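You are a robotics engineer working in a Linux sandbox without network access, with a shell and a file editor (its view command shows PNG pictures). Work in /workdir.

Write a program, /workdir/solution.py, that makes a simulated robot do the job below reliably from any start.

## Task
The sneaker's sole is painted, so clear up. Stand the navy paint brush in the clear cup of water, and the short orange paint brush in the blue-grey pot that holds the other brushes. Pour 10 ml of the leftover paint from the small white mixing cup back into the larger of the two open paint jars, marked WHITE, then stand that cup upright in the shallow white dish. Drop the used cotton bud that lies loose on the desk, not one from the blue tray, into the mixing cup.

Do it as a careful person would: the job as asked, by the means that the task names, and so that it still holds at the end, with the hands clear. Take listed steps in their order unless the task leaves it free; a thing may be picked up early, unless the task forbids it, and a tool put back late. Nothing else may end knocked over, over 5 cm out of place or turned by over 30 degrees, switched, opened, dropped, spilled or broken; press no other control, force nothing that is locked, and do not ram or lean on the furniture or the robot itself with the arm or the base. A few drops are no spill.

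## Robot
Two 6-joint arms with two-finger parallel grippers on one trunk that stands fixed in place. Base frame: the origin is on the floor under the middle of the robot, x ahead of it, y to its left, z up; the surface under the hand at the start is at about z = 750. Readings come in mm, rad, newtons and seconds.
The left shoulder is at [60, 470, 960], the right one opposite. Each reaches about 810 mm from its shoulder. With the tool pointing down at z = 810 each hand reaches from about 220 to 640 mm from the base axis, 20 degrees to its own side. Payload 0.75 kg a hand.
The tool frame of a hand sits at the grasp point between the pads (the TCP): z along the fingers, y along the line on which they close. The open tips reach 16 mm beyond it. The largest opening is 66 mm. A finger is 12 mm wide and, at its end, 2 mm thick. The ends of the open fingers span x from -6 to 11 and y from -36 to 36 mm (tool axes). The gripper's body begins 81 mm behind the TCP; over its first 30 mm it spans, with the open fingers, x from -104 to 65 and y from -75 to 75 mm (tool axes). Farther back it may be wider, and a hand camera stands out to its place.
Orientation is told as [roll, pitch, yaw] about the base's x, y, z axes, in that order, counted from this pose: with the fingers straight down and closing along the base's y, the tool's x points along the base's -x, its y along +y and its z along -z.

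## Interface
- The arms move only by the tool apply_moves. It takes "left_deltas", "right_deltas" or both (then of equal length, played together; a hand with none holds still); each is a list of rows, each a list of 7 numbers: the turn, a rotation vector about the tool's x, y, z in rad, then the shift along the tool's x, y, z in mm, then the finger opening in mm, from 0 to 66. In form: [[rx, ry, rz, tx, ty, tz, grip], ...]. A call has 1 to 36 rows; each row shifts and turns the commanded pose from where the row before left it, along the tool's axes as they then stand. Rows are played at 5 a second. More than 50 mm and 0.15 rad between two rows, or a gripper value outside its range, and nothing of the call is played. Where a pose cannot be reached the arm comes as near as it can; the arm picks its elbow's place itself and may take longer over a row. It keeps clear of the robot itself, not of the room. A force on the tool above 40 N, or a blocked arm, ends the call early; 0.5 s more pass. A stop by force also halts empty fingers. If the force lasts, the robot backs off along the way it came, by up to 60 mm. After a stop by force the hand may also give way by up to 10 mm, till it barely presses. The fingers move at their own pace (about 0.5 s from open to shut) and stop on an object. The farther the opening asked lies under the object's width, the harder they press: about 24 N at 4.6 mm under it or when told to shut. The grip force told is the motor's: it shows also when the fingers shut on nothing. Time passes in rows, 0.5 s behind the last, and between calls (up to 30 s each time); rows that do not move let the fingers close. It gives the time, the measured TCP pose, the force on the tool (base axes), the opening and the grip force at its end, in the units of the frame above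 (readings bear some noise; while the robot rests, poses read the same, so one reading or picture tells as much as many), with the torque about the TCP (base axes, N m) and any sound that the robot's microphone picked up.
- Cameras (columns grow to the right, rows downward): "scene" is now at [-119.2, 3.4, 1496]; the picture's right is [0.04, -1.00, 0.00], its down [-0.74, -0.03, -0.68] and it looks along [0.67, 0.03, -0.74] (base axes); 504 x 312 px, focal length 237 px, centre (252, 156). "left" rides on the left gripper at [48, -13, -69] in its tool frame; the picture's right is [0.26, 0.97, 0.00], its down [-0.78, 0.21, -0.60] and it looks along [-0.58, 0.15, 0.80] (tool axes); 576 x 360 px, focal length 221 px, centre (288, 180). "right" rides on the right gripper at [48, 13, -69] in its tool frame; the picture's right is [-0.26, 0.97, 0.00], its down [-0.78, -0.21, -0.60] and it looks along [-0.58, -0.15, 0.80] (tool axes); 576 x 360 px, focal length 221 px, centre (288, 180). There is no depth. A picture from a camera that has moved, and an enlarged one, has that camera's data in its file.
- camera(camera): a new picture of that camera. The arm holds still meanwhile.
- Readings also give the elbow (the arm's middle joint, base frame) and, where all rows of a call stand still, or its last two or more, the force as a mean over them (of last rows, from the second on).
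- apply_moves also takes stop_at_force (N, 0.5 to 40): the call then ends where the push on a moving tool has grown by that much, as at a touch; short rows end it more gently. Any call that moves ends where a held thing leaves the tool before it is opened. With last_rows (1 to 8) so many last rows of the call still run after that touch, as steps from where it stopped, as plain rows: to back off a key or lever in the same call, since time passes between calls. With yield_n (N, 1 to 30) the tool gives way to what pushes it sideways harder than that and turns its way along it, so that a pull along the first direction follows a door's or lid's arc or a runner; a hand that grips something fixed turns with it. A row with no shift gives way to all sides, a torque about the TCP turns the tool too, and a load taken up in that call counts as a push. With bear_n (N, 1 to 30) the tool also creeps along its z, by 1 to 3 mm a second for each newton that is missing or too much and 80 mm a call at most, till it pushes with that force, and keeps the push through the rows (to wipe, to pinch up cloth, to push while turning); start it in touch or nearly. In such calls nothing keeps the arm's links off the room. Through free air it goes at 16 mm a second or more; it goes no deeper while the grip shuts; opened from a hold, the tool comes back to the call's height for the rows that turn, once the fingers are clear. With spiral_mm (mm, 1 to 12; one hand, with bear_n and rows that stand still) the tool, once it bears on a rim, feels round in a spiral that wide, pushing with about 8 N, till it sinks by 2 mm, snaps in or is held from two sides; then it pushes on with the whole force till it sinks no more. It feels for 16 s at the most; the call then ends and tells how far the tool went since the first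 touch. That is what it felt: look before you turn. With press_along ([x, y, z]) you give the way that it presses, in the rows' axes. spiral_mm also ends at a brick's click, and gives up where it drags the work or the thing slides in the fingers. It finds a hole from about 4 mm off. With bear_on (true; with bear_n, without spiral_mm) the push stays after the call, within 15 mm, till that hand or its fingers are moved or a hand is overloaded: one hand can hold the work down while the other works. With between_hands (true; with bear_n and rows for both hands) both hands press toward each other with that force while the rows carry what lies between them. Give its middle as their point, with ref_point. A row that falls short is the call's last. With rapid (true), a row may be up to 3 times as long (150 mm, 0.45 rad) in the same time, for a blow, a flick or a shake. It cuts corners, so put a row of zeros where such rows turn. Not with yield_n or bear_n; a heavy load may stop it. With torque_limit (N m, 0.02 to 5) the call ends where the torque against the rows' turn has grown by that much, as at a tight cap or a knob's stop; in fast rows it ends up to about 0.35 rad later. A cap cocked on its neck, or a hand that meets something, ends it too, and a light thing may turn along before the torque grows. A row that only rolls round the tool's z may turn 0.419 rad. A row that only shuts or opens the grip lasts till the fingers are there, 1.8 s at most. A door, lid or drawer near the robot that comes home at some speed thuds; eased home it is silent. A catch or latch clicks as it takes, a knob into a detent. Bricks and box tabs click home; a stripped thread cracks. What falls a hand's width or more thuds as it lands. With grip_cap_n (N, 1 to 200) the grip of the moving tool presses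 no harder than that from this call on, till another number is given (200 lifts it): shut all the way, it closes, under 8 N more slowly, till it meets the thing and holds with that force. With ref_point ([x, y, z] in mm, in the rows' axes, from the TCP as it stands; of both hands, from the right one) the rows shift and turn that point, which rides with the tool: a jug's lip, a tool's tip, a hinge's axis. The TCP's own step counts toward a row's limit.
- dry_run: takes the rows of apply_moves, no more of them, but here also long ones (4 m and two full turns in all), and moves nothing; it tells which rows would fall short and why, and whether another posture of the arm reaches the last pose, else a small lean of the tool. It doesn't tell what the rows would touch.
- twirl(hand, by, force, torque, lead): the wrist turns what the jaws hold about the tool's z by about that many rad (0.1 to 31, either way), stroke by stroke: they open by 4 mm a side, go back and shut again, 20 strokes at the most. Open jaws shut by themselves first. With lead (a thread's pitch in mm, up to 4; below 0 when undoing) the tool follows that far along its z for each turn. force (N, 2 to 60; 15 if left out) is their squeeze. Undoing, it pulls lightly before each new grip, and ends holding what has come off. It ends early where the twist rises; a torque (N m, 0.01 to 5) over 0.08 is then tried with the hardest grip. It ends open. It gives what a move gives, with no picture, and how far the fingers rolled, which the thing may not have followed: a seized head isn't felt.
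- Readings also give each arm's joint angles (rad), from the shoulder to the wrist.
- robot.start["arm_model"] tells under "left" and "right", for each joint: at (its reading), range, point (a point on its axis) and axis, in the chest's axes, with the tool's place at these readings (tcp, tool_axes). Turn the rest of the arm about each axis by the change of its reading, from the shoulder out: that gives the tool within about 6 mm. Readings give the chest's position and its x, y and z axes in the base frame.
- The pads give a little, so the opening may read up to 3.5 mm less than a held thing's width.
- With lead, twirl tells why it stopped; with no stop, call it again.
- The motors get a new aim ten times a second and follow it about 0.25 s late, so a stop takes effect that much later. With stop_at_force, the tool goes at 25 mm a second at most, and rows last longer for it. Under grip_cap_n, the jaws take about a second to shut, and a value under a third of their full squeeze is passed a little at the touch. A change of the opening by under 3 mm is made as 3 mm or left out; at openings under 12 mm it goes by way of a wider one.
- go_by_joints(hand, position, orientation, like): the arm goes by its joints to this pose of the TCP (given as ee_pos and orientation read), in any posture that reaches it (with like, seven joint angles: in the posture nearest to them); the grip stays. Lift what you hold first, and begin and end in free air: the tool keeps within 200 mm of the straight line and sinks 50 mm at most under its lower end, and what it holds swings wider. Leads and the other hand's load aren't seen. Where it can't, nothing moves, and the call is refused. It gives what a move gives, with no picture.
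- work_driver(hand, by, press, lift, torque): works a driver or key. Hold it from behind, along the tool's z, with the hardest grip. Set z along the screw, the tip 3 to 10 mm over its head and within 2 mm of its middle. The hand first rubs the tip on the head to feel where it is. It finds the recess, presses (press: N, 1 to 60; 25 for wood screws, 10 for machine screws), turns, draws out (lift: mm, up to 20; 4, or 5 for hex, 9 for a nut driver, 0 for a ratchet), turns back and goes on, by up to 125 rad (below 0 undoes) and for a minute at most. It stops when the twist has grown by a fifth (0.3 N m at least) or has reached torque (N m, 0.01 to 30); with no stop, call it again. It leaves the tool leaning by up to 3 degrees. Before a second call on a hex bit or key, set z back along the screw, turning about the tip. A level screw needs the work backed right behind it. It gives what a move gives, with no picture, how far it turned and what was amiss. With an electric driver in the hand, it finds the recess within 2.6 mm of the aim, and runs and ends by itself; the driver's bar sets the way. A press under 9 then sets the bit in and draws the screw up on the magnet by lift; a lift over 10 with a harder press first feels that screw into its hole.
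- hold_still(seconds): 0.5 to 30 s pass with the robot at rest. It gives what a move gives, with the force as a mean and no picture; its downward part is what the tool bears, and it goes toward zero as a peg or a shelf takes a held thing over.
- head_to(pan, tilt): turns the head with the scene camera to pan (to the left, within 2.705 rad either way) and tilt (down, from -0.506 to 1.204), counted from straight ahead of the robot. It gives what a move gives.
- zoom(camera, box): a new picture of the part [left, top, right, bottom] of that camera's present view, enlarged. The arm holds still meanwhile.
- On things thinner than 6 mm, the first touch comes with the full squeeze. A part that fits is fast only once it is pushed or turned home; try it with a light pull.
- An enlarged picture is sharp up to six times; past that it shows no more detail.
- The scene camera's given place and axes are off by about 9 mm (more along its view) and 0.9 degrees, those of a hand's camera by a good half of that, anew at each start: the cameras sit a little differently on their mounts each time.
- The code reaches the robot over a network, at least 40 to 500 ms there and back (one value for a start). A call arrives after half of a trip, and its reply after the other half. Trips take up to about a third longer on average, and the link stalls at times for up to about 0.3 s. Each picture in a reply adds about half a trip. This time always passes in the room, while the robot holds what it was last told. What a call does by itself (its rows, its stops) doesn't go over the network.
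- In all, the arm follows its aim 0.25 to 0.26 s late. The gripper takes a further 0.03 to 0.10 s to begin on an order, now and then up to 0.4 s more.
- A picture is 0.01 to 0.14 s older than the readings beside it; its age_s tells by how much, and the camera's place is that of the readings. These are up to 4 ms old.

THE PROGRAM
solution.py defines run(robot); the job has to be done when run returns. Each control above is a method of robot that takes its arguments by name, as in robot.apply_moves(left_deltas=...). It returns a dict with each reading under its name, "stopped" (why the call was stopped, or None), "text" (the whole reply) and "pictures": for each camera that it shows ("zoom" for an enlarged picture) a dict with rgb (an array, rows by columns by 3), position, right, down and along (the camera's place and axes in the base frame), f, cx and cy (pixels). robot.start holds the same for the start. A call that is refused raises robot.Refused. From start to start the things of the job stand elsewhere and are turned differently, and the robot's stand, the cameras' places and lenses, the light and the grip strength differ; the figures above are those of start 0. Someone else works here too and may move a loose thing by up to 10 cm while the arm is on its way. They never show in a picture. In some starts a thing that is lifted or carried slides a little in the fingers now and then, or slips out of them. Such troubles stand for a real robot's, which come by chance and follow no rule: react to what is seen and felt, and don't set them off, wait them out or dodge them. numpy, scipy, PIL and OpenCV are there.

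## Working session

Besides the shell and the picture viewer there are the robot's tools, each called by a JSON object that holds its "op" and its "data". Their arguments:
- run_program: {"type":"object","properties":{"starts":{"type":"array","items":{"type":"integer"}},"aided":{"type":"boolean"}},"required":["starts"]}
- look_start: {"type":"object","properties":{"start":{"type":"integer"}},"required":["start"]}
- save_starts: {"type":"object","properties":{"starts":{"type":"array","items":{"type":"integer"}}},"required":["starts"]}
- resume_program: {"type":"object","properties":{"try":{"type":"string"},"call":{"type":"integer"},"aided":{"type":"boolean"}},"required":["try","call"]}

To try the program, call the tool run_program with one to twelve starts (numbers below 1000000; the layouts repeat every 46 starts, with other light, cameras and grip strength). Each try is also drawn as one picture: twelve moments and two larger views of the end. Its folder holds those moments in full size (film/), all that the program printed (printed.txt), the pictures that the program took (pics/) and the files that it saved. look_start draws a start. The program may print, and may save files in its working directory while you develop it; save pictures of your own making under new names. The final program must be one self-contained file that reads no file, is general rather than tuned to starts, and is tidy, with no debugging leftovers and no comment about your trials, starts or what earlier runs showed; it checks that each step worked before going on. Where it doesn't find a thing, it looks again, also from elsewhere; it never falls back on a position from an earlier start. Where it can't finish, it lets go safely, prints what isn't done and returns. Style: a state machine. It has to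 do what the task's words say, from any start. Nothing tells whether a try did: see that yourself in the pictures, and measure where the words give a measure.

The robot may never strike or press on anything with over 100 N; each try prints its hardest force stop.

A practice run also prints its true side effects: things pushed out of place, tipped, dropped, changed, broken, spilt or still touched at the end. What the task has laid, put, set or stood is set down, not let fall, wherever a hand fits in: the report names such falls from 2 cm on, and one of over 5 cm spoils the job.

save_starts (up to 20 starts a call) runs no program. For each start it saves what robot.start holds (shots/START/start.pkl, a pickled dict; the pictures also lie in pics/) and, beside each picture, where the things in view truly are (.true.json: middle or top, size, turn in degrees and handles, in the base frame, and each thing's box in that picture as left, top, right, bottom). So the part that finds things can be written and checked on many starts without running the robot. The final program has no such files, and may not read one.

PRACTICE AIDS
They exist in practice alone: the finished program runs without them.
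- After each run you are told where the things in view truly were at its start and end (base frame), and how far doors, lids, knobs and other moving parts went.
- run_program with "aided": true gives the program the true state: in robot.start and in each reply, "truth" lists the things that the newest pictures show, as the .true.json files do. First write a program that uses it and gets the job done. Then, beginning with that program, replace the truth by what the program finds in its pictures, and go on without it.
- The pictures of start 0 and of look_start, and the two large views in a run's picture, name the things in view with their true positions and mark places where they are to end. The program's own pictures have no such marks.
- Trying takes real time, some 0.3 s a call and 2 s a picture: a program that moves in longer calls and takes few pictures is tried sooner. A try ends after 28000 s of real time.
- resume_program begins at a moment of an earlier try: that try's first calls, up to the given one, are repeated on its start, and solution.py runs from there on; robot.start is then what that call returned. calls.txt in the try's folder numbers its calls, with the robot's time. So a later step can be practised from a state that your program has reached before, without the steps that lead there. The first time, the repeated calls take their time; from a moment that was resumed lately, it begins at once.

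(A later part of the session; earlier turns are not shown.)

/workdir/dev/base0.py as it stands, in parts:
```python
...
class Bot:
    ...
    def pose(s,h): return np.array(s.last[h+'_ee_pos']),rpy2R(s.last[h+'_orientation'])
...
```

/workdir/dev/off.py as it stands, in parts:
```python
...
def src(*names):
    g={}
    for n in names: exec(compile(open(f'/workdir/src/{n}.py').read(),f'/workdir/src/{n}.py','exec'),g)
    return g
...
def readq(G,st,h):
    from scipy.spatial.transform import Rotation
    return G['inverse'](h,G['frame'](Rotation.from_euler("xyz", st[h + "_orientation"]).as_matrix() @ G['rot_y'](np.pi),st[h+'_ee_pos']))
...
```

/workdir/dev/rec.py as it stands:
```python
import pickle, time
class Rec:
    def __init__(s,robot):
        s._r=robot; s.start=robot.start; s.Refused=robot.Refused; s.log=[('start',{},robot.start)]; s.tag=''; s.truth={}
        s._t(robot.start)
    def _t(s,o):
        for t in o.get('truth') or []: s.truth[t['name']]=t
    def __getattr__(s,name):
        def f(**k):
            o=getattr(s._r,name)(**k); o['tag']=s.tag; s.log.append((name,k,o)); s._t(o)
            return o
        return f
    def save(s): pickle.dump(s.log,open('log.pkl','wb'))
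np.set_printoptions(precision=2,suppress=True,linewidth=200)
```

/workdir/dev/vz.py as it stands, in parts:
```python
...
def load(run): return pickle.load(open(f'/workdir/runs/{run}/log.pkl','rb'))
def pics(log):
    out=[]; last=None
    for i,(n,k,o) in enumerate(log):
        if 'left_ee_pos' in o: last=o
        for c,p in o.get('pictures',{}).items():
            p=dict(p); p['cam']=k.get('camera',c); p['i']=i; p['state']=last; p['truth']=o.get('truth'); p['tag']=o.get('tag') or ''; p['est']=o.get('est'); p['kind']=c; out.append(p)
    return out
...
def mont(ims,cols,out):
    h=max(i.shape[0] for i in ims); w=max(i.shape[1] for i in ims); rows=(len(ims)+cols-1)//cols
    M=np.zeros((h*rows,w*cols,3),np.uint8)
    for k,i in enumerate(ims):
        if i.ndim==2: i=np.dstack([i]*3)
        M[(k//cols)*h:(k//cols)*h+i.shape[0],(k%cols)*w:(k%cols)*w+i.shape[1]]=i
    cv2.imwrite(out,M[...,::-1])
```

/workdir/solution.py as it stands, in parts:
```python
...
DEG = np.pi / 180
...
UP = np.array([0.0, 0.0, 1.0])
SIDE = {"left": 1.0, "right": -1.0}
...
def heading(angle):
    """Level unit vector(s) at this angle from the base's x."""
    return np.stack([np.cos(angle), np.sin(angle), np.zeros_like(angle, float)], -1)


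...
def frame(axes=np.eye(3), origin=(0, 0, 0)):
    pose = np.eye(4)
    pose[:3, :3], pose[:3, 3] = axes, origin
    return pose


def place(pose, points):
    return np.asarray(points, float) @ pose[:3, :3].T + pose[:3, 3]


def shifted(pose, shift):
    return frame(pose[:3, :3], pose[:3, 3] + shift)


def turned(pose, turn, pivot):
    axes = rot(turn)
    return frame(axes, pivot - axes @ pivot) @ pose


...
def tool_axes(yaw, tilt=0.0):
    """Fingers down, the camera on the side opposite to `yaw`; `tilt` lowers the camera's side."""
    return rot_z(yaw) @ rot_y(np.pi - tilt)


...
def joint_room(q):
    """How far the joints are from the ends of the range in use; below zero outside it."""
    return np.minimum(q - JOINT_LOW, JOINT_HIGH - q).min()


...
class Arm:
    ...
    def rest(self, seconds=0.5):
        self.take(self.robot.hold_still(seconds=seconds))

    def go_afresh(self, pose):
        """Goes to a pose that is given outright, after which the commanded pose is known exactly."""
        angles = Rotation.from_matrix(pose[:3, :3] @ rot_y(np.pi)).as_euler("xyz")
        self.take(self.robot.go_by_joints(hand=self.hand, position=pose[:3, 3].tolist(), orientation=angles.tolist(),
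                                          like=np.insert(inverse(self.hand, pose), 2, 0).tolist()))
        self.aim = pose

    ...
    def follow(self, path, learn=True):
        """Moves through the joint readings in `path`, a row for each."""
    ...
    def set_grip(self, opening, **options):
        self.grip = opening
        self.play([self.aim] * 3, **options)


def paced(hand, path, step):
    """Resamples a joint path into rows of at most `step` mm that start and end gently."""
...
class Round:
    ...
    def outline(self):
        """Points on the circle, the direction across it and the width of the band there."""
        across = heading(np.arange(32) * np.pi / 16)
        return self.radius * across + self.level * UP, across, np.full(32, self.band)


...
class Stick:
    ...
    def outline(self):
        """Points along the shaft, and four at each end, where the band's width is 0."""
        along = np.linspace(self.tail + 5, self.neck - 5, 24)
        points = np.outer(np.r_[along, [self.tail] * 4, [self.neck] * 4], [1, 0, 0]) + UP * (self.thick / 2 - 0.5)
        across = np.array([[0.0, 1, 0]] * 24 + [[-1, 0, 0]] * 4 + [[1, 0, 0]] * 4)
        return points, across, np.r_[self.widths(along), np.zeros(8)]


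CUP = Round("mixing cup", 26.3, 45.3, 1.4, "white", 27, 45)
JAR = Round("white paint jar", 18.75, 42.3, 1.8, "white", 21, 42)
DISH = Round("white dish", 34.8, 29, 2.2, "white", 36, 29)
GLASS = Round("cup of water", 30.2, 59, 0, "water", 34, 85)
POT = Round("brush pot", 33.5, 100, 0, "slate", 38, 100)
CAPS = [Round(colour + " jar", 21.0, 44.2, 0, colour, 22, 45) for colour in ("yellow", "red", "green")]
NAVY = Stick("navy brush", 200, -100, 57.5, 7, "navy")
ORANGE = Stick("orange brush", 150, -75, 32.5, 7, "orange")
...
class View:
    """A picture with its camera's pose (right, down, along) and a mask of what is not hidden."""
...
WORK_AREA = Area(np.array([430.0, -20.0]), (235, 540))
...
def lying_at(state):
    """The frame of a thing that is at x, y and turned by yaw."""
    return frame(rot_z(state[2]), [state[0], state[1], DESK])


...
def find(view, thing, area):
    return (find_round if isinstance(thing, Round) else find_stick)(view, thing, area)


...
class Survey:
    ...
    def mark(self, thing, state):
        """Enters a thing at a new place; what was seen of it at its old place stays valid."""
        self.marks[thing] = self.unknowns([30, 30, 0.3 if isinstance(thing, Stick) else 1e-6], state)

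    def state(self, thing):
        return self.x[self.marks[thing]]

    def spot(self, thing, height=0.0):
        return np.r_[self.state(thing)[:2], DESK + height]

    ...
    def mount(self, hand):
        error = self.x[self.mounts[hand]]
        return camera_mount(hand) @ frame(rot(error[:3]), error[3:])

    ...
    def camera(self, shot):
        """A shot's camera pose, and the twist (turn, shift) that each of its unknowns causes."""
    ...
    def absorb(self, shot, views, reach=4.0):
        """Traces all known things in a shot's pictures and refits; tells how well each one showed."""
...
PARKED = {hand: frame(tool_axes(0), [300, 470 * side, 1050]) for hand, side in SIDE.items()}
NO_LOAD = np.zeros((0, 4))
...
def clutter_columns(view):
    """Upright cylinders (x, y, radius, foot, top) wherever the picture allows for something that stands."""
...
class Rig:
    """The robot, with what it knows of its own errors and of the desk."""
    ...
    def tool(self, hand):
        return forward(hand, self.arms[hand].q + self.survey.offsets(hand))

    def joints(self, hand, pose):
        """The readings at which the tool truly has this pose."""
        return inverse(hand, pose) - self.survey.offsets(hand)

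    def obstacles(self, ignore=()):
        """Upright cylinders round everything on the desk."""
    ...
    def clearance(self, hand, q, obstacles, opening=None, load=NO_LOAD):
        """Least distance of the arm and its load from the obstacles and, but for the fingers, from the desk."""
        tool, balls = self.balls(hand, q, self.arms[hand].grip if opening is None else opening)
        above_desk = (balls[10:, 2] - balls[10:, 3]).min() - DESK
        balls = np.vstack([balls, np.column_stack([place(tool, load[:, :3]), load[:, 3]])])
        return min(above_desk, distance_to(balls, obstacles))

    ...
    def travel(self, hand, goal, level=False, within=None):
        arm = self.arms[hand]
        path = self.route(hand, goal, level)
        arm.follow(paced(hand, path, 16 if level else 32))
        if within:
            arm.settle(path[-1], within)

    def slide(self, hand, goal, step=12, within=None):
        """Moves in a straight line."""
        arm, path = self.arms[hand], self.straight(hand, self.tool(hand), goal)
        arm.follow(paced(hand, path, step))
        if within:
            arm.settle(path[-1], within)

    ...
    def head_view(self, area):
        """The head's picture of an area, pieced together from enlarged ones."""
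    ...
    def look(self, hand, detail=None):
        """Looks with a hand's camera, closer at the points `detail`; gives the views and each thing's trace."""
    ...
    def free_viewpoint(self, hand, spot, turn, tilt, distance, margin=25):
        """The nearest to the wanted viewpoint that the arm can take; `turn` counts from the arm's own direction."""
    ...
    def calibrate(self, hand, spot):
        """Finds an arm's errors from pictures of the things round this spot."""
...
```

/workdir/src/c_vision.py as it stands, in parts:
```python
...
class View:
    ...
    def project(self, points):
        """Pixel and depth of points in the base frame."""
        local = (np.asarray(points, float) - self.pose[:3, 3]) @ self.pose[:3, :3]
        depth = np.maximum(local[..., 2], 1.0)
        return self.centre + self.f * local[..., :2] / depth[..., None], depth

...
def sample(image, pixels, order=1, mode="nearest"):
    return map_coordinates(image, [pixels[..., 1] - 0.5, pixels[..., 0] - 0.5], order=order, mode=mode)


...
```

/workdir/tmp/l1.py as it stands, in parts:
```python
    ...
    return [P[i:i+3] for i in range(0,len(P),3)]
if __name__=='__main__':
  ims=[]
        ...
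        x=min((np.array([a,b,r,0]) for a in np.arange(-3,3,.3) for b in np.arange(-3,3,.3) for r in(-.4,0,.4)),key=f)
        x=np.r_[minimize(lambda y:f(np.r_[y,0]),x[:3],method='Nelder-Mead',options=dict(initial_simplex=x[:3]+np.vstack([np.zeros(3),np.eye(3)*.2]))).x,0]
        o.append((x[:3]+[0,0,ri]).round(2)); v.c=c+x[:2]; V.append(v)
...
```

View /workdir/tmp/a.png

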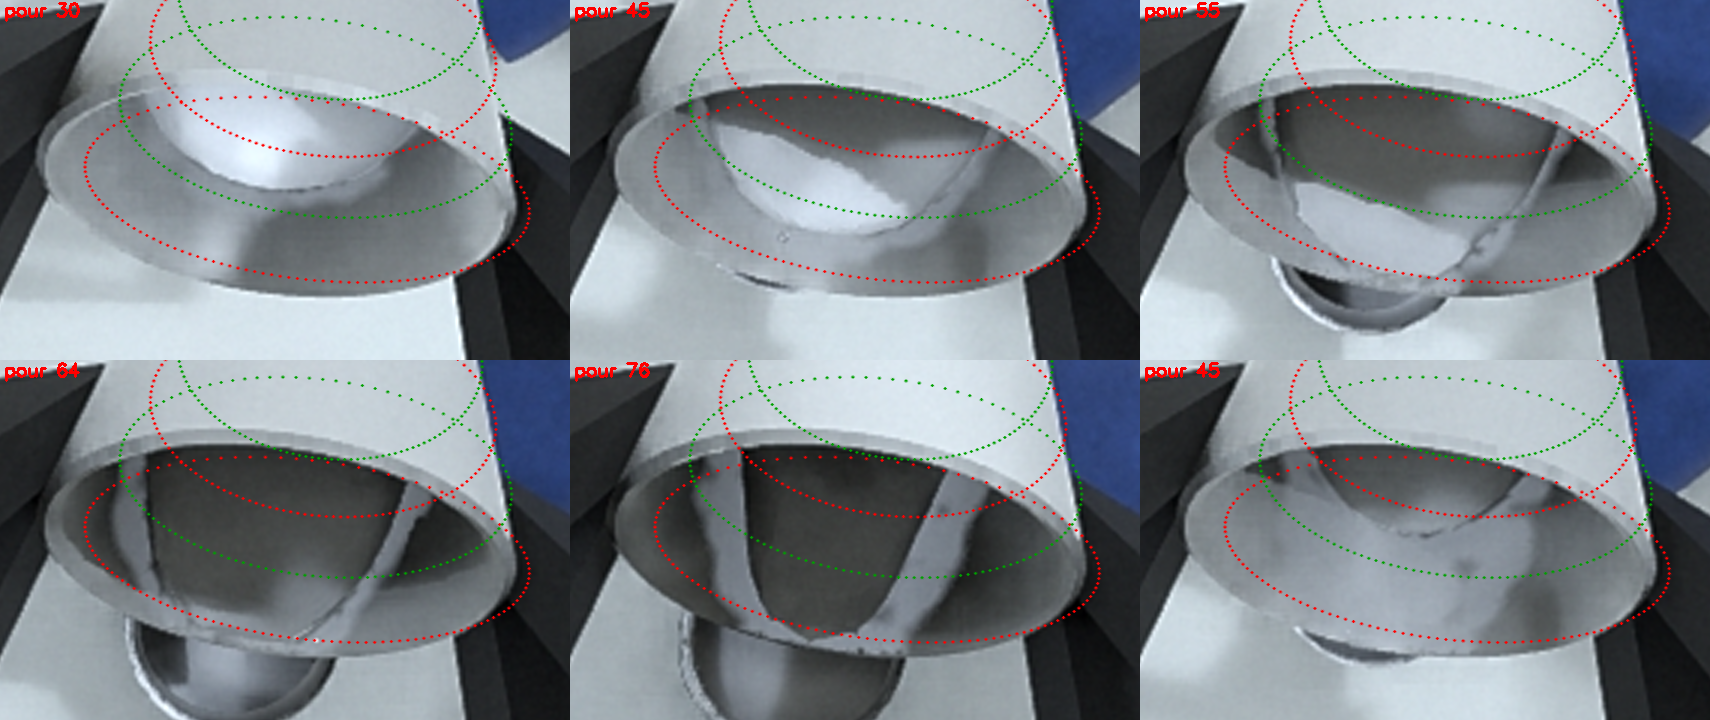

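```bash
cd /workdir && cat > dev/p2.py <<'E'


LOG=open('dbg.txt','w')
def dbg(*a): print(*a,file=LOG,flush=True)
def first_look(rig):
    r=rig.robot
    for h in SIDE: rig.arms[h].go_afresh(PARKED[h])
    r.head_to(pan=0,tilt=0.95); rig.wide=View(r.camera(camera='scene')['pictures']['scene'])
    r.tag='tile'; shot,v=rig.head_view(WORK_AREA); r.tag=''
    for th in [CUP,JAR,DISH,GLASS,POT,*CAPS,NAVY,ORANGE]:
        F=find(v,th,WORK_AREA)
        if F: rig.survey.mark(th,F[0][1])
    rig.survey.absorb(shot,[v]); rig.clutter=clutter_columns(v)
def run(robot):
    r=Rec(robot); rig=Rig(r); h='left'; arm=rig.arms[h]
    try:
        first_look(rig); S=rig.survey
        r.tag='cal'; rig.calibrate(h,np.mean([S.spot(t,30) for t in(CUP,JAR,DISH)],0)); S=rig.survey
        def around(th,k=1.25): return place(lying_at(S.state(th)),th.outline()[0]*[k,k,1])
        def levels(things,k,V=((0,-12,140),(55,12,140),(-55,15,140))):
          for th in things:
            for turn,tilt,d in V:
                rig.travel(h,rig.free_viewpoint(h,S.spot(th,35),turn*DEG,tilt*DEG,d,15)); r.tag=f'lev {k} '+th.name
                W,seen=rig.look(h,np.vstack([around(th),around(th)-UP*25])); dbg(k,th.name,'%.2f %.1f'%(seen[th].quality,seen[th].shift),S.state(th),arm.clock); r.log[-1][2]['est']=(W[-1].pose,S.state(th))
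        levels((JAR,CUP),0)
        tau=28*DEG; yaws=np.arange(0,360,10)*DEG
        def cupframe(spot,yaw,theta):
            T=frame(tool_axes(yaw,tau),spot-26.5*heading(yaw)-4*UP); return turned(T,theta*heading(yaw+np.pi/2),spot)
        def val(T,ob,op): q=rig.joints(h,T); return min(rig.clearance(h,q,ob,op),100*joint_room(q))
        for k,top in enumerate((58,63,68,73,78,105),1):
            into=JAR if top<90 else DISH
            def grasp(yaw): return frame(tool_axes(yaw,tau),S.spot(CUP,41))
            ob=rig.obstacles([CUP]); home=S.state(CUP).copy()
            gy=max(yaws,key=lambda y:min(val(grasp(y),ob,66),val(shifted(grasp(y),UP*45),ob,66)))
            rig.travel(h,shifted(grasp(gy),UP*45),within=2); r.tag='pre'; V,seen=rig.look(h)
            rig.slide(h,shifted(grasp(gy),UP*25),within=1.5); rig.slide(h,grasp(gy),6,within=1.5); cup=lying_at(S.state(CUP))
            arm.set_grip(0,grip_cap_n=10); G0=rig.tool(h); hold=np.linalg.inv(G0)@cup; del S.marks[CUP]
            rig.slide(h,shifted(rig.tool(h),UP*60),8)
            rig.loads[h]=np.array([[*place(hold,[0,0,z]),27] for z in(20,30)])
            def pour(yaw,th): return cupframe(S.spot(into,into.height+np.clip(25*np.tan(np.clip(85*DEG-th,0,1.4))+8,12,56))-4*heading(yaw),yaw,th)
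            ob=rig.obstacles(); yaw=max(yaws,key=lambda y:min(val(pour(y,t*DEG),ob,54) for t in(0,30,60,max(85,top))))
            rig.travel(h,pour(yaw,0),level=True)
            def tilt(a,b,step): arm.follow(paced(h,[rig.joints(h,pour(yaw,t*DEG)) for t in np.linspace(a,b,12)],step))
            def snap(t):
                T=rig.tool(h); r.tag=f'pour {k} {t}'; r.zoom(camera=h,box=[160,80,416,240]); r.log[-1][2]['est']=(T@S.mount(h),T@hold,S.state(into)); r.log[-1][2]['clk']=arm.clock
                dbg(k,t,'clock',arm.clock,'tilt %.1f'%(np.arccos((T@hold)[2,2])/DEG),arm.width)
            r.tag=f'held {k}'; T=rig.tool(h); r.camera(camera=h); r.log[-1][2]['est']=(T@S.mount(h),T@hold,S.state(into))
            tilt(0,40,14); snap(40); arm.rest(5); snap(40); tilt(40,top,7); snap(top); arm.rest(2); snap(top); arm.rest(5); snap(top); arm.rest(10); snap(top)
            tilt(top,40,14); snap(40); arm.rest(8); snap(40); tilt(40,0,14)
            rig.travel(h,shifted(G0,UP*50),level=True,within=2); rig.slide(h,G0,6,within=1.5)
            arm.set_grip(66); rig.slide(h,shifted(rig.tool(h),UP*50),10); rig.loads[h]=NO_LOAD
            S.mark(CUP,home)
            levels((JAR,CUP) if into is JAR else (CUP,),k)
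    finally:
        r.save()
E
./mk dev/rec.py dev/p2.py && python -c "import ast;ast.parse(open('solution.py').read())"
```

```text
(no output)
```

{"op": "run_program", "data": {"starts": [1,2,3], "aided": true}}

```text
start 1: the program crashed; ended at 737 s after 366 calls; force stops 1, the hardest at 40 N; side effects: mixing cup tipped; mixing cup is still touched; picture: runs/008_start1/film.png
truly, at the start (base frame, mm): navy paint brush middle [385.0, -324.0, 753.0], turned 97.0 degrees; rinsing cup middle [460.0, -56.0, 793.0], turned 113.0 degrees; short orange paint brush middle [287.0, -37.0, 753.0], turned -86.0 degrees; brush pot middle [505.0, -325.0, 800.0], turned 180.0 degrees; mixing cup middle [391.0, 81.0, 773.0], turned -84.0 degrees; white paint jar middle [320.0, 89.0, 771.0], turned -12.0 degrees; white paint dish middle [262.0, 199.0, 764.0], turned -133.0 degrees; cotton bud middle [556.0, -80.0, 752.0], turned 34.0 degrees; yellow paint brush middle [484.0, -319.0, 837.0], turned -178.0 degrees; yellow jar cap middle [484.0, 246.0, 789.0], turned -90.0 degrees; yellow paint jar middle [484.0, 246.0, 771.0], turned -90.0 degrees; wax dauber middle [492.0, -242.0, 785.0], turned -180.0 degrees; folded cleaning cloth middle [555.0, 110.0, 753.0], its own corners [[617.0, 180.0, 751.0], [610.0, 181.0, 753.0], [611.0, 177.0, 754.0], [615.0, 173.0, 756.0]], 27% lying open; red jar cap middle [547.0, 266.0, 789.0], turned -90.0 degrees; black jar cap middle [486.0, 322.0, 789.0], turned -90.0 degrees; red paint jar middle [547.0, 266.0, 771.0], turned -90.0 degrees
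truly, at the end (base frame, mm): navy paint brush middle [385.0, -324.0, 753.0], turned 97.0 degrees; rinsing cup middle [460.0, -56.0, 793.0], turned 113.0 degrees; short orange paint brush middle [287.0, -37.0, 753.0], turned -86.0 degrees; brush pot middle [505.0, -325.0, 800.0], turned 180.0 degrees; mixing cup middle [359.0, 181.0, 786.0], turned -169.0 degrees; white paint jar middle [324.0, 83.0, 771.0], turned -16.0 degrees; white paint dish middle [272.0, 225.0, 764.0], turned -158.0 degrees; cotton bud middle [556.0, -80.0, 752.0], turned 34.0 degrees; yellow jar cap middle [484.0, 246.0, 789.0], turned -90.0 degrees; folded cleaning cloth middle [555.0, 110.0, 753.0], its own corners [[617.0, 180.0, 751.0], [610.0, 181.0, 753.0], [611.0, 177.0, 754.0], [615.0, 173.0, 756.0]], 27% lying open; red paint jar middle [547.0, 266.0, 771.0], turned -90.0 degrees; red jar cap middle [547.0, 266.0, 789.0], turned -90.0 degrees; middle desk drawer middle [309.0, 25.0, 633.0], slid to 0.0 (shut 0.0, open 220.0); green paint jar middle [610.0, 278.0, 771.0], turned -90.0 degrees; green jar cap middle [610.0, 278.0, 789.0], turned -90.0 degrees; red paint brush middle [485.0, -332.0, 838.0], turned 179.0 degrees
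truly, parts that move: middle desk drawer slides from 0 (shut) to 220 (open) mm: 0 at the start, 0 to 0 on the way, 0 at the end
Traceback (most recent call last):
  File "solution.py", line 1102, in run
    rig.travel(h,shifted(G0,UP*50),level=True,within=2); rig.slide(h,G0,6,within=1.5)
    ~~~~~~~~~~^^^^^^^^^^^^^^^^^^^^^^^^^^^^^^^^^^^^^^^^^
  File "solution.py", line 917, in travel
    arm.follow(paced(hand, path, 16 if level else 32))
    ~~~~~~~~~~^^^^^^^^^^^^^^^^^^^^^^^^^^^^^^^^^^^^^^^^
  File "solution.py", line 206, in follow
    self.play(aims)
    ~~~~~~~~~^^^^^^
  File "solution.py", line 193, in play
    raise Trouble(f"the {self.hand} arm was stopped: {reply['stopped']}")
<run_path>.Trouble: the left arm was stopped: stopped in row 9 (left hand): the force on the tool passed its limit at 40 N (the readings are from after the stop); the commanded pose is now the measured one

start 2: the program crashed; ended at 868 s after 375 calls; force stops 1, the hardest at 40 N; side effects: mixing cup tipped; mixing cup is still touched; picture: runs/008_start2/film.png
truly, at the start (base frame, mm): navy paint brush middle [303.0, -379.0, 753.0], turned -15.0 degrees; rinsing cup middle [457.0, -94.0, 793.0], turned 133.0 degrees; short orange paint brush middle [324.0, -217.0, 753.0], turned -22.0 degrees; brush pot middle [505.0, -275.0, 800.0], turned 180.0 degrees; mixing cup middle [335.0, 107.0, 773.0], turned 68.0 degrees; white paint jar middle [318.0, 179.0, 771.0], turned -171.0 degrees; white paint dish middle [328.0, 353.0, 764.0], turned -180.0 degrees; cotton bud middle [561.0, 17.0, 752.0], turned -10.0 degrees; red paint brush middle [485.0, -282.0, 838.0], turned 179.0 degrees; yellow paint brush middle [484.0, -269.0, 837.0], turned -178.0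 degrees; wax dauber middle [492.0, -192.0, 785.0], turned 180.0 degrees; yellow jar cap middle [484.0, 296.0, 789.0], turned -90.0 degrees; open wax tin middle [590.0, -245.0, 760.0], turned 180.0 degrees; folded cleaning cloth middle [555.0, 160.0, 753.0], its own corners [[617.0, 230.0, 751.0], [610.0, 230.0, 753.0], [611.0, 226.0, 754.0], [615.0, 223.0, 756.0]], 27% lying open; yellow paint jar middle [484.0, 296.0, 771.0], turned -90.0 degrees; red jar cap middle [547.0, 316.0, 789.0], turned -90.0 degrees
truly, at the end (base frame, mm): navy paint brush middle [303.0, -379.0, 753.0], turned -15.0 degrees; rinsing cup middle [457.0, -94.0, 793.0], turned 133.0 degrees; short orange paint brush middle [324.0, -217.0, 753.0], turned -22.0 degrees; brush pot middle [505.0, -275.0, 800.0], turned 180.0 degrees; mixing cup middle [319.0, 361.0, 837.0], turned 140.0 degrees; white paint jar middle [318.0, 179.0, 771.0], turned -171.0 degrees; white paint dish middle [328.0, 353.0, 764.0], turned -180.0 degrees; cotton bud middle [561.0, 17.0, 752.0], turned -10.0 degrees; yellow jar cap middle [484.0, 296.0, 789.0], turned -90.0 degrees; black paint jar middle [486.0, 372.0, 771.0], turned -90.0 degrees; green jar cap middle [610.0, 328.0, 789.0], turned -90.0 degrees; folded cleaning cloth middle [555.0, 160.0, 753.0], its own corners [[617.0, 230.0, 751.0], [610.0, 230.0, 753.0], [611.0, 226.0, 754.0], [615.0, 223.0, 756.0]], 27% lying open; sponge middle [520.0, 580.0, 766.0]; left desk drawer middle [309.0, 635.0, 633.0], slid to 0.0 (shut 0.0, open 220.0); left sunflower sneaker middle [690.0, 450.0, 801.0], turned -172.0 degrees; kitchen scale tare button middle [504.0, -655.0, 769.0], slid to -0.0 (shut 0.0, open 2.0)
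truly, parts that move: left desk drawer slides from 0 (shut) to 220 (open) mm: 0 at the start, 0 to 0 on the way, 0 at the end; kitchen scale tare button slides from 0 (shut) to 2 (open) mm: -0 at the start, -0 to -0 on the way, -0 at the end
Traceback (most recent call last):
  File "solution.py", line 1100, in run
    tilt(0,40,14); snap(40); arm.rest(5); snap(40); tilt(40,top,7); snap(top); arm.rest(2); snap(top); arm.rest(5); snap(top); arm.rest(10); snap(top)
                                                    ~~~~^^^^^^^^^^
  File "solution.py", line 1095, in tilt
    def tilt(a,b,step): arm.follow(paced(h,[rig.joints(h,pour(yaw,t*DEG)) for t in np.linspace(a,b,12)],step))
                        ~~~~~~~~~~^^^^^^^^^^^^^^^^^^^^^^^^^^^^^^^^^^^^^^^^^^^^^^^^^^^^^^^^^^^^^^^^^^^^^^^^^^^^
  File "solution.py", line 206, in follow
    self.play(aims)
    ~~~~~~~~~^^^^^^
  File "solution.py", line 193, in play
    raise Trouble(f"the {self.hand} arm was stopped: {reply['stopped']}")
<run_path>.Trouble: the left arm was stopped: stopped in row 15 (left hand): the force on the tool passed its limit at 40 N (the readings are from after the stop); the commanded pose is now the measured one

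start 3: the program crashed; ended at 759 s after 354 calls; force stops 0; side effects: none; picture: runs/008_start3/film.png
truly, at the start (base frame, mm): navy paint brush middle [281.0, -258.0, 753.0], turned -51.0 degrees; rinsing cup middle [500.0, -85.0, 793.0], turned -92.0 degrees; short orange paint brush middle [260.0, -68.0, 753.0], turned 58.0 degrees; brush pot middle [505.0, -275.0, 800.0], turned 180.0 degrees; mixing cup middle [355.0, 145.0, 773.0], turned -161.0 degrees; white paint jar middle [402.0, 233.0, 771.0], turned -129.0 degrees; white paint dish middle [255.0, 275.0, 764.0], turned 121.0 degrees; cotton bud middle [565.0, 29.0, 752.0], turned 105.0 degrees; yellow jar cap middle [484.0, 296.0, 789.0], turned -90.0 degrees; yellow paint jar middle [484.0, 296.0, 771.0], turned -90.0 degrees; folded cleaning cloth middle [555.0, 160.0, 753.0], its own corners [[617.0, 230.0, 751.0], [610.0, 230.0, 753.0], [611.0, 226.0, 754.0], [615.0, 223.0, 756.0]], 27% lying open; black jar cap middle [486.0, 372.0, 789.0], turned -90.0 degrees; red jar cap middle [547.0, 316.0, 789.0], turned -90.0 degrees; yellow paint brush middle [484.0, -269.0, 837.0], turned -178.0 degrees; black paint jar middle [486.0, 372.0, 771.0], turned -90.0 degrees; red paint jar middle [547.0, 316.0, 771.0], turned -90.0 degrees
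truly, at the end (base frame, mm): navy paint brush middle [281.0, -258.0, 753.0], turned -51.0 degrees; rinsing cup middle [500.0, -85.0, 793.0], turned -92.0 degrees; short orange paint brush middle [260.0, -68.0, 753.0], turned 58.0 degrees; brush pot middle [505.0, -275.0, 800.0], turned 180.0 degrees; mixing cup middle [395.0, 181.0, 773.0], turned -148.0 degrees; white paint jar middle [402.0, 233.0, 771.0], turned -129.0 degrees; white paint dish middle [255.0, 275.0, 764.0], turned 121.0 degrees; cotton bud middle [565.0, 29.0, 752.0], turned 105.0 degrees; yellow jar cap middle [484.0, 296.0, 789.0], turned -90.0 degrees; yellow paint jar middle [484.0, 296.0, 771.0], turned -90.0 degrees; folded cleaning cloth middle [555.0, 160.0, 753.0], its own corners [[617.0, 230.0, 751.0], [610.0, 230.0, 753.0], [611.0, 226.0, 754.0], [615.0, 223.0, 756.0]], 27% lying open; red jar cap middle [547.0, 316.0, 789.0], turned -90.0 degrees; black jar cap middle [486.0, 372.0, 789.0], turned -90.0 degrees; red paint jar middle [547.0, 316.0, 771.0], turned -90.0 degrees; black paint jar middle [486.0, 372.0, 771.0], turned -90.0 degrees; green jar cap middle [610.0, 328.0, 789.0], turned -90.0 degrees
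truly, parts that move: kitchen scale tare button slides from 0 (shut) to 2 (open) mm: -0 at the start, -0 to -0 on the way, -0 at the end
Traceback (most recent call last):
  File "solution.py", line 1094, in run
    rig.travel(h,pour(yaw,0),level=True)
    ~~~~~~~~~~^^^^^^^^^^^^^^^^^^^^^^^^^^
  File "solution.py", line 916, in travel
    path = self.route(hand, goal, level)
  File "solution.py", line 911, in route
    raise Trouble(f"no clear way for the {hand} arm")
<run_path>.Trouble: no clear way for the left arm
```

```bash
cd /workdir && for s in 1 2 3; do echo == $s; grep -E "cup|jar" runs/008_start$s/dbg.txt | awk '{printf "%s %s q%s s%s %s %s | ", $1,$2,$(NF-6),$(NF-5),$(NF-4),$(NF-3); if(NR%6==0) print ""}'; echo; tail -4 runs/008_start$s/dbg.txt; done
```

```text
== 1
0 white q0.97 s0.2 [322.66 88.16 | 0 white q1.00 s0.0 [322.99 88.58 | 0 white q1.00 s0.0 [323.54 88.81 | 0 mixing q0.98 s0.0 [394.84 79.88 | 0 mixing q0.93 s0.0 [394.96 80.1 | 0 mixing q0.98 s0.2 [395.61 80.3 | 
1 white q0.95 s0.4 [324.32 88.54 | 1 white q1.00 s0.4 [324.41 88.73 | 1 white q1.00 s0.0 [324.56 88.71 | 1 mixing q0.99 s0.0 [396.4 79.29 | 1 mixing q0.94 s0.0 [396.48 79.52 | 1 mixing q0.98 s0.2 [396.35 79.38 | 
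2 white q0.94 s0.4 [324.45 88.27 | 2 white q0.99 s0.4 [324.55 88.42 | 2 white q1.00 s0.0 [324.67 88.44 | 2 mixing q0.99 s0.0 [396.95 79.29 | 2 mixing q0.95 s0.4 [396.98 79.46 | 2 mixing q0.97 s0.2 [396.9 79.38 | 
3 white q0.93 s0.2 [324.16 87.57 | 3 white q0.99 s0.2 [324.14 87.66 | 3 white q0.99 s0.0 [324.23 87.68 | 3 mixing q0.99 s0.0 [398.33 79.8 | 3 mixing q0.93 s0.0 [398.35 79.93 | 3 mixing q0.98 s0.0 [398.38 79.9 | 
4 white q0.94 s0.4 [324.33 87.64 | 4 white q0.97 s0.2 [324.3 87.65 | 4 white q1.00 s0.0 [324.25 87.64 | 4 mixing q0.96 s0.0 [400.37 80.99 | 4 mixing q0.91 s0.3 [400.38 81.03 | 4 mixing q0.98 s0.2 [400.25 80.96 | 
5 white q0.88 s0.5 [324.18 87.48 | 5 white q0.94 s0.4 [324.17 87.57 | 5 white q0.97 s0.0 [324.16 87.58 | 5 mixing q0.96 s0.0 [404.39 85.67 | 5 mixing q0.92 s0.0 [404.41 85.79 | 5 mixing q0.98 s0.0 [404.44 85.78 | 

6 105 clock 710.1 tilt 100.9 48.7
6 105 clock 720.8 tilt 100.9 48.7
6 40 clock 721.7 tilt 100.9 48.7
6 40 clock 730.4 tilt 101.0 48.7
== 2
0 white q1.00 s0.4 [316.13 179.26 | 0 white q1.00 s0.0 [316.72 179.2 | 0 white q0.99 s0.6 [317.17 179.68 | 0 mixing q0.99 s0.0 [334.16 107.5 | 0 mixing q0.93 s0.0 [334.07 107.33 | 0 mixing q0.97 s0.0 [334.19 107.41 | 
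1 white q0.99 s0.2 [317.68 178.03 | 1 white q0.99 s0.0 [317.86 178.3 | 1 white q0.99 s0.2 [317.78 178.32 | 1 mixing q0.98 s0.2 [334.75 106.29 | 1 mixing q0.91 s0.0 [334.63 106.42 | 1 mixing q0.97 s0.0 [334.72 106.49 | 
2 white q0.98 s0.6 [318.26 178.54 | 2 white q0.99 s0.4 [318.47 178.78 | 2 white q0.99 s0.2 [318.34 178.75 | 2 mixing q0.97 s0.4 [336.86 106.98 | 2 mixing q0.91 s0.0 [336.75 107.07 | 2 mixing q0.98 s0.0 [336.83 107.11 | 
3 white q0.98 s0.2 [318.51 178.7 | 3 white q0.99 s0.4 [318.66 178.84 | 3 white q0.99 s0.2 [318.58 178.84 | 3 mixing q0.98 s0.3 [338.22 105.19 | 3 mixing q0.92 s0.0 [338.07 105.3 | 3 mixing q0.98 s0.0 [338.15 105.35 | 
4 white q0.97 s0.2 [318.7 178.95 | 4 white q0.96 s0.4 [318.84 179.1 | 4 white q0.98 s0.2 [318.76 179.09 | 4 mixing q0.98 s0.3 [339.08 104.73 | 4 mixing q0.95 s0.0 [338.99 104.84 | 4 mixing q0.98 s0.0 [339.05 104.94 | 
5 white q0.98 s0.2 [318.68 179. | 5 white q0.92 s0.4 [318.83 179.11 | 5 white q0.97 s0.3 [318.81 179.16 | 5 mixing q0.98 s0.4 [338.55 106.02 | 5 mixing q0.96 s0.0 [338.51 106.08 | 5 mixing q0.98 s0.0 [338.55 106.11 | 

5 mixing cup 0.96 0.0 [338.51 106.08   0.  ] 798.7
5 mixing cup 0.98 0.0 [338.55 106.11   0.  ] 806.6
6 40 clock 848.8 tilt 39.5 48.1
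6 40 clock 855.0 tilt 39.6 48.1
== 3
0 white q1.00 s0.0 [404.88 235.37 | 0 white q0.98 s0.0 [405.54 236.74 | 0 white q1.00 s0.4 [407.44 237.7 | 0 mixing q0.99 s0.0 [359.09 149.54 | 0 mixing q0.91 s0.3 [359.02 149.46 | 0 mixing q0.97 s0.2 [359.12 149.68 | 
1 white q0.98 s0.0 [407.58 238.1 | 1 white q0.96 s0.3 [407.83 238.09 | 1 white q1.00 s0.0 [407.82 237.83 | 1 mixing q0.99 s0.0 [358.83 151.82 | 1 mixing q0.90 s0.4 [358.36 151.77 | 1 mixing q0.96 s0.2 [358.5 151.84 | 
2 white q0.99 s0.0 [407.67 238.19 | 2 white q0.95 s0.4 [407.83 238.16 | 2 white q1.00 s0.0 [407.87 237.88 | 2 mixing q0.99 s0.0 [357.85 158.71 | 2 mixing q0.91 s0.3 [357.53 158.64 | 2 mixing q0.97 s0.2 [357.63 158.63 | 
3 white q0.96 s0.2 [408.22 236.02 | 3 white q0.95 s0.4 [408.31 236.09 | 3 white q1.00 s0.0 [408.41 236. | 3 mixing q0.98 s0.0 [358.7 155.89 | 3 mixing q0.89 s0.3 [358.65 156.04 | 3 mixing q0.96 s0.0 [358.93 156.03 | 
4 white q0.96 s0.2 [408.43 235.85 | 4 white q0.96 s0.3 [408.46 235.95 | 4 white q1.00 s0.0 [408.52 235.79 | 4 mixing q0.24 s1.0 [358.93 156.03 | 4 mixing q0.16 s1.8 [358.93 156.03 | 4 mixing q0.13 s0.3 [358.93 156.03 | 
5 white q0.94 s0.3 [408.57 235.85 | 5 white q0.97 s0.0 [408.58 235.88 | 5 white q1.00 s0.0 [408.65 235.75 | 5 mixing q0.11 s1.4 [358.93 156.03 | 5 mixing q0.25 s2.4 [358.93 156.03 | 5 mixing q0.11 s2.4 [358.93 156.03 | 

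5 white paint jar 1.00 0.0 [408.65 235.75  -0.  ] 724.2
5 mixing cup 0.11 1.4 [358.93 156.03   0.  ] 728.6
5 mixing cup 0.25 2.4 [358.93 156.03   0.  ] 733.4
5 mixing cup 0.11 2.4 [358.93 156.03   0.  ] 740.2
```

View /workdir/runs/008_start2/film.png

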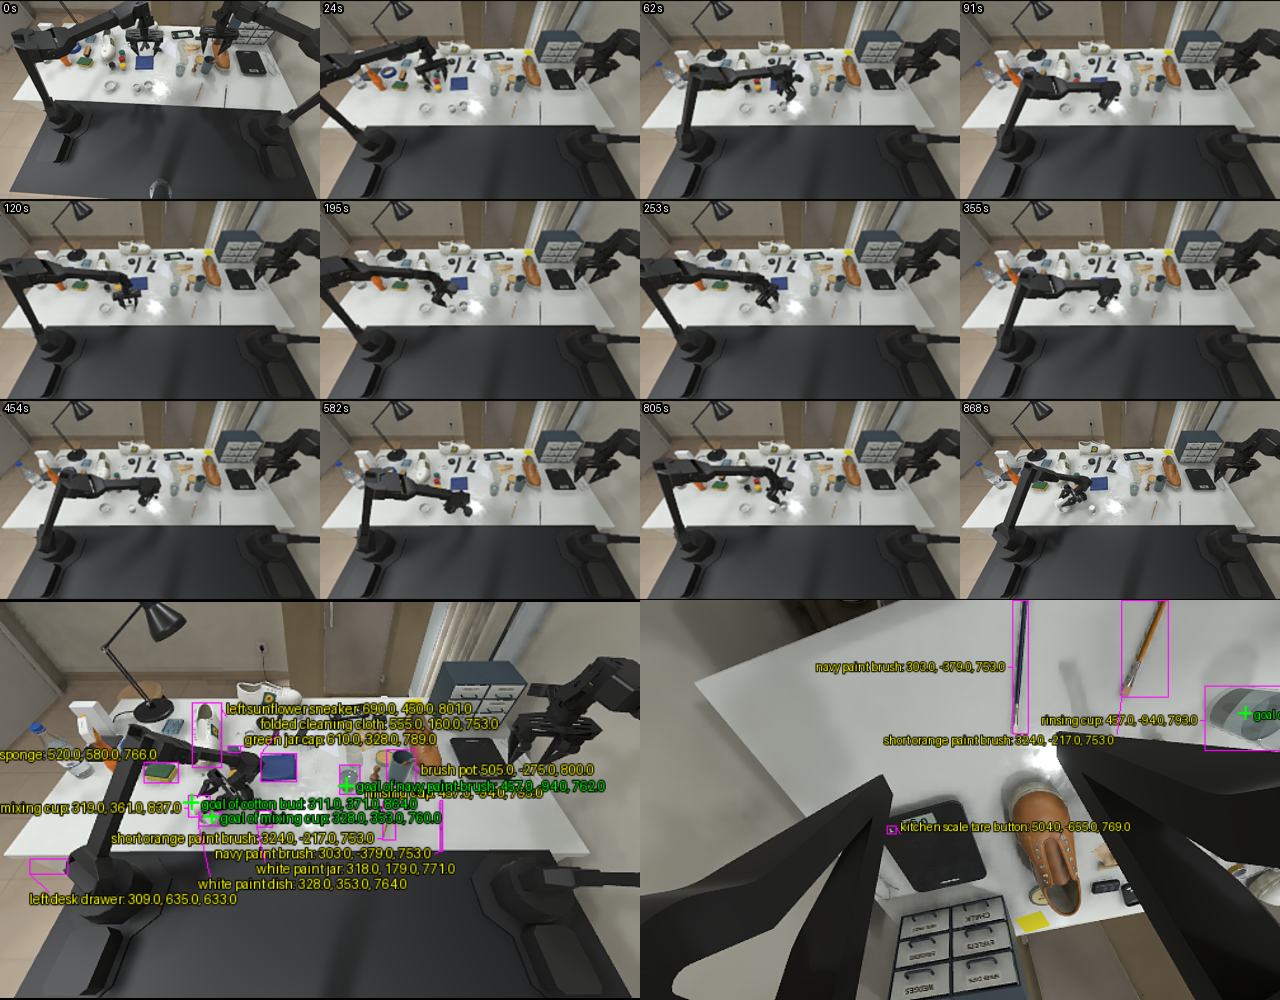

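```bash
cd /workdir && cat > tmp/t.py <<'E'
from off import *
G=src('a_geom','b_arm','c_vision','d_survey','e_rig'); globals().update(G)
for s in (1,2):
    L=load(f'008_start{s}')
    for i,(n,k,o) in list(enumerate(L))[-(16 if s==1 else 4):]:
        if n=='apply_moves':
            print(i,len(k['left_deltas']),o['clock'],o['left_ee_pos'],np.array(o['left_joint angles']),readq(G,o,'left'),o['left_contact_force'],o['stopped'],[l for l in o['text'].split('\n') if ':' not in l[:22] or l.startswith(('note','row'))][:3])
    print()
E
./py tmp/t.py
```

```text
352 36 698.2 [259.5, 208.5, 820.0] [0.8  0.85 0.   1.41 0.21 1.9  0.18] [0.8  0.85 1.41 0.21 1.9  0.18] [-13.0, 11.3, 5.2] None ["left joints allow a turn about the tool's z of: [3.142, -2.793]"]
353 15 701.8 [268.7, 202.6, 830.3] [0.78 1.02 0.   1.21 0.27 2.2  0.23] [0.78 1.02 1.21 0.27 2.19 0.23] [-5.8, 7.2, 19.1] None ["left joints allow a turn about the tool's z of: [3.142, -2.793]"]
361 27 721.7 [268.7, 202.6, 830.4] [0.78 1.02 0.   1.21 0.27 2.2  0.23] [0.78 1.02 1.21 0.27 2.19 0.23] [1.1, 1.7, 18.6] None ['left hand out of reach, approached as far as the arm can: row 1 (row 1: joint 5 at its end (1 is at the shoulder); short by 4.0 mm and 0.035 rad)', "left joints allow a turn about the tool's z of: [3.142, -2.793]"]
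365 18 734.7 [253.5, 196.3, 820.5] [0.85 0.61 0.   1.66 0.18 1.51 0.23] [0.85 0.61 1.66 0.17 1.51 0.23] [11.2, -12.3, -6.1] None ["left joints allow a turn about the tool's z of: [3.142, -2.793]"]
366 36 737.1 [366.5, 169.6, 783.4] [ 0.96  1.15  0.    0.88 -0.45  1.99 -0.49] [ 0.96  1.15  0.88 -0.45  1.99 -0.49] [9.5, -14.5, -2.4] stopped in row 9 (left hand): the force on the tool passed its limit at 40 N (the readings are from after the stop); the commanded pose is now the measured one ['left hand out of reach, approached as far as the arm can: row 8 (row 8: joint 2 at its end (1 is at the shoulder); short by 12.0 mm and 0.087 rad)', "left joints allow a turn about the tool's z of: [2.443, -3.491]", 'stopped in row 9 (left hand): the force on the tool passed its limit at 40 N (the readings are from after the stop); the commanded pose is now the measured one']

374 36 863.5 [317.8, 360.4, 815.9] [ 0.56  0.72  0.    1.7  -0.23  1.72 -0.26] [ 0.56  0.72  1.7  -0.22  1.72 -0.26] [-11.4, 8.0, 4.3] None ["left joints allow a turn about the tool's z of: [2.793, -3.316]"]
375 15 867.5 [327.0, 350.6, 831.6] [ 0.58  0.9   0.    1.49 -0.27  2.05 -0.26] [ 0.58  0.9   1.49 -0.27  2.05 -0.25] [5.6, -5.2, 1.3] stopped in row 15 (left hand): the force on the tool passed its limit at 40 N (the readings are from after the stop); the commanded pose is now the measured one ["left joints allow a turn about the tool's z of: [2.793, -3.316]", 'stopped in row 15 (left hand): the force on the tool passed its limit at 40 N (the readings are from after the stop); the commanded pose is now the measured one']
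```

```bash
cd /workdir && cat > tmp/l2.py <<'E'
from off import *
import collections
G=src('a_geom','b_arm','c_vision','d_survey','e_rig'); globals().update(G)
ang=np.arange(120)*3*DEG; A=heading(ang)
def edge(v,c,r,z,sign,vis=None,e=.15):
    P=np.r_[c,z]+r*A; d=(sample(v.gray,v.project(P-e*A)[0])-sample(v.gray,v.project(P+e*A)[0]))*sign
    if vis is not None:
        cam=v.pose[:3,3]; Q=P+(cam-P)*((vis[1]-z)/(cam[2]-z)); d=d*(np.linalg.norm(Q[:,:2]-c,axis=1)<vis[0]-.7)
    return np.tanh(d/.04).mean()
def nm(f,x,s): x=np.array(x,float); return minimize(f,x,method='Nelder-Mead',options=dict(initial_simplex=x+np.vstack([np.zeros(len(x)),np.eye(len(x))*s]),xatol=.01,fatol=1e-4)).x
def sets(run):
    D=collections.OrderedDict()
    for p in pics(load(run)):
        if p['est'] and p['tag'][:3]=='lev': D.setdefault(p['tag'],[]).append(p)
    return D
if __name__=='__main__':
  ims=[]
  for tag,Q in sorted(sets(sys.argv[1]).items(),key=lambda t:('cup' in t[0],t[0])):
    cup='cup' in tag; top=750+(45.3 if cup else 42.3); ri=25.5 if cup else 17.85; V=[]; o=[]
    for p in Q:
        v=View(p); v.pose=p['est'][0]; v.gray=cv2.GaussianBlur(v.log.mean(2),(0,0),.7); c=p['est'][1][:2]
        f=lambda x:-edge(v,c+x[:2],ri+x[2],top,-1)
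        x=nm(f,min((np.array([a,b,r]) for a in np.arange(-1.2,1.3,.3) for b in np.arange(-1.2,1.3,.3) for r in(-.3,0,.3)),key=f),.2)
        o.append(round(x[2]+ri,2)); v.c=c+x[:2]; V.append(v)
    rs=np.arange(17,26,.15) if cup else np.arange(16,21.5,.15); ds=np.arange(12,45,.3) if cup else np.arange(1,24,.3)
    M=np.array([[[edge(v,v.c,r,top-d,1,(ri,top),.2) for r in rs] for d in ds] for v in V])
    i,j=np.unravel_index(M.sum(0).argmax(),M.shape[1:]); f=lambda x:-sum(edge(v,v.c,x[0],top-x[1],1,(ri,top)) for v in V); x=nm(f,[rs[j],ds[i]],.2)
    print(tag,np.array(o),'r,depth',x,'%.2f'%-f(x),'single',np.array([ds[m[:,j].argmax()] for m in M]))
    ims.append(Q[1]['rgb'][:,110:470])
  mont(ims,6,f'tmp/lev_{sys.argv[1]}.png')
E
(./py tmp/l2.py 008_start1 > tmp/o1.txt & ./py tmp/l2.py 008_start2 > tmp/o2.txt; wait); ./py tmp/l2.py 008_start3 > tmp/o3.txt; cat tmp/o[123].txt; for s in 1 2 3; do grep tilt runs/008_start$s/dbg.txt | awk '$2>50{a[$1]=$6} END{for(k=1;k<6;k++) printf "%s ",a[k]; print ""}'; done
```

```text
lev 0 white paint jar [18.27 18.06 18.2 ] r,depth [15.96  0.76] 0.77 single [5.8 7.  1.9]
lev 1 white paint jar [18.13 18.03 18.17] r,depth [16.    1.25] 0.83 single [1.  6.1 2.5]
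lev 2 white paint jar [18.12 17.97 17.91] r,depth [18.39  9.8 ] 0.93 single [6.4 9.7 9.4]
lev 3 white paint jar [18.13 18.01 18.17] r,depth [18.55  8.01] 0.92 single [7.3 8.5 7.9]
lev 4 white paint jar [18.15 18.02 18.2 ] r,depth [18.42  6.74] 0.99 single [6.7 7.6 6.1]
lev 5 white paint jar [18.14 17.97 17.93] r,depth [15.92  0.59] 1.48 single [5.8 1.  1. ]
lev 0 mixing cup [25.93 25.49 25.83] r,depth [21.73 24.28] 2.16 single [23.4 24.  24. ]
lev 1 mixing cup [25.87 25.53 25.72] r,depth [21.33 27.32] 2.04 single [27.3 27.3 27.3]
lev 2 mixing cup [25.76 25.5  25.78] r,depth [21.1  28.49] 1.98 single [27.9 29.1 27.9]
lev 3 mixing cup [25.86 25.51 25.78] r,depth [21.09 30.02] 1.94 single [29.4 30.6 29.1]
lev 4 mixing cup [25.75 25.4  25.74] r,depth [19.39 29.35] 1.55 single [29.7 29.7 29.4]
lev 5 mixing cup [25.76 25.4  25.72] r,depth [20.94 35.11] 1.31 single [34.2 35.7 33.6]
lev 0 white paint jar [18.44 17.98 17.86] r,depth [16.36  1.58] 0.87 single [1.3 7.  1.6]
lev 1 white paint jar [18.24 18.14 17.9 ] r,depth [16.4  1.5] 0.83 single [1.  6.7 1.6]
lev 2 white paint jar [18.41 18.11 18.36] r,depth [18.44  8.52] 1.01 single [9.4 7.9 8.8]
lev 3 white paint jar [18.42 18.47 18.  ] r,depth [18.15  6.8 ] 1.07 single [6.4 6.7 6.1]
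lev 4 white paint jar [18.44 18.48 18.01] r,depth [16.04  1.06] 1.37 single [9.4 1.  1. ]
lev 5 white paint jar [18.37 18.41 17.87] r,depth [16.25  0.35] 1.52 single [7.6 1.  1. ]
lev 0 mixing cup [25.79 25.75 25.8 ] r,depth [21.71 24.19] 2.15 single [23.4 24.3 23.7]
lev 1 mixing cup [25.6  25.64 25.8 ] r,depth [21.17 25.59] 1.99 single [25.5 25.8 25.8]
lev 2 mixing cup [25.71 25.75 25.81] r,depth [20.98 28.19] 1.92 single [28.8 28.2 28.5]
lev 3 mixing cup [25.5  25.8  25.82] r,depth [20.62 28.64] 1.60 single [28.5 28.8 29.1]
lev 4 mixing cup [25.69 25.75 25.79] r,depth [20.73 32.9 ] 1.24 single [33.  32.4 33. ]
lev 5 mixing cup [25.67 25.58 25.78] r,depth [17.77 26.65] 0.80 single [18.3 26.7 33. ]
lev 0 white paint jar [18.09 18.2  18.11] r,depth [17.71  4.29] 0.78 single [4.  4.  4.3]
lev 1 white paint jar [18.42 18.17 18.14] r,depth [16.08  1.75] 0.84 single [1.9 1.  2.2]
lev 2 white paint jar [18.45 18.14 18.14] r,depth [15.73  0.33] 0.87 single [1.  1.  3.1]
lev 3 white paint jar [18.52 18.17 18.19] r,depth [18.4   6.83] 1.07 single [23.8  7.   6.7]
lev 4 white paint jar [18.38 18.22 18.19] r,depth [15.56 -0.34] 1.24 single [16.9  1.   1. ]
lev 5 white paint jar [18.29 18.2  18.18] r,depth [16.8   0.98] 1.25 single [5.5 1.  2.2]
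lev 0 mixing cup [25.82 25.75 25.68] r,depth [21.72 23.92] 2.17 single [23.1 24.3 23.7]
lev 1 mixing cup [25.77 25.72 25.69] r,depth [21.37 26.81] 2.07 single [26.4 26.7 27. ]
lev 2 mixing cup [25.77 25.54 25.67] r,depth [21.43 29.31] 1.58 single [30.  29.7 29.4]
lev 3 mixing cup [25.8  25.7  25.58] r,depth [20.9  29.14] 1.85 single [28.2 29.4 29.4]
lev 4 mixing cup [25.18 25.1  25.6 ] r,depth [23.12 40.93] 0.06 single [14.7 26.4 42.6]
lev 5 mixing cup [25.19 25.45 25.12] r,depth [16.94 28.57] 0.18 single [28.8 27.9 17.4]
58.1 62.9 68.2 73.4 78.1 
58.3 63.0 68.1 73.1 78.1 
58.2 63.3 68.2 73.2 77.7 
```

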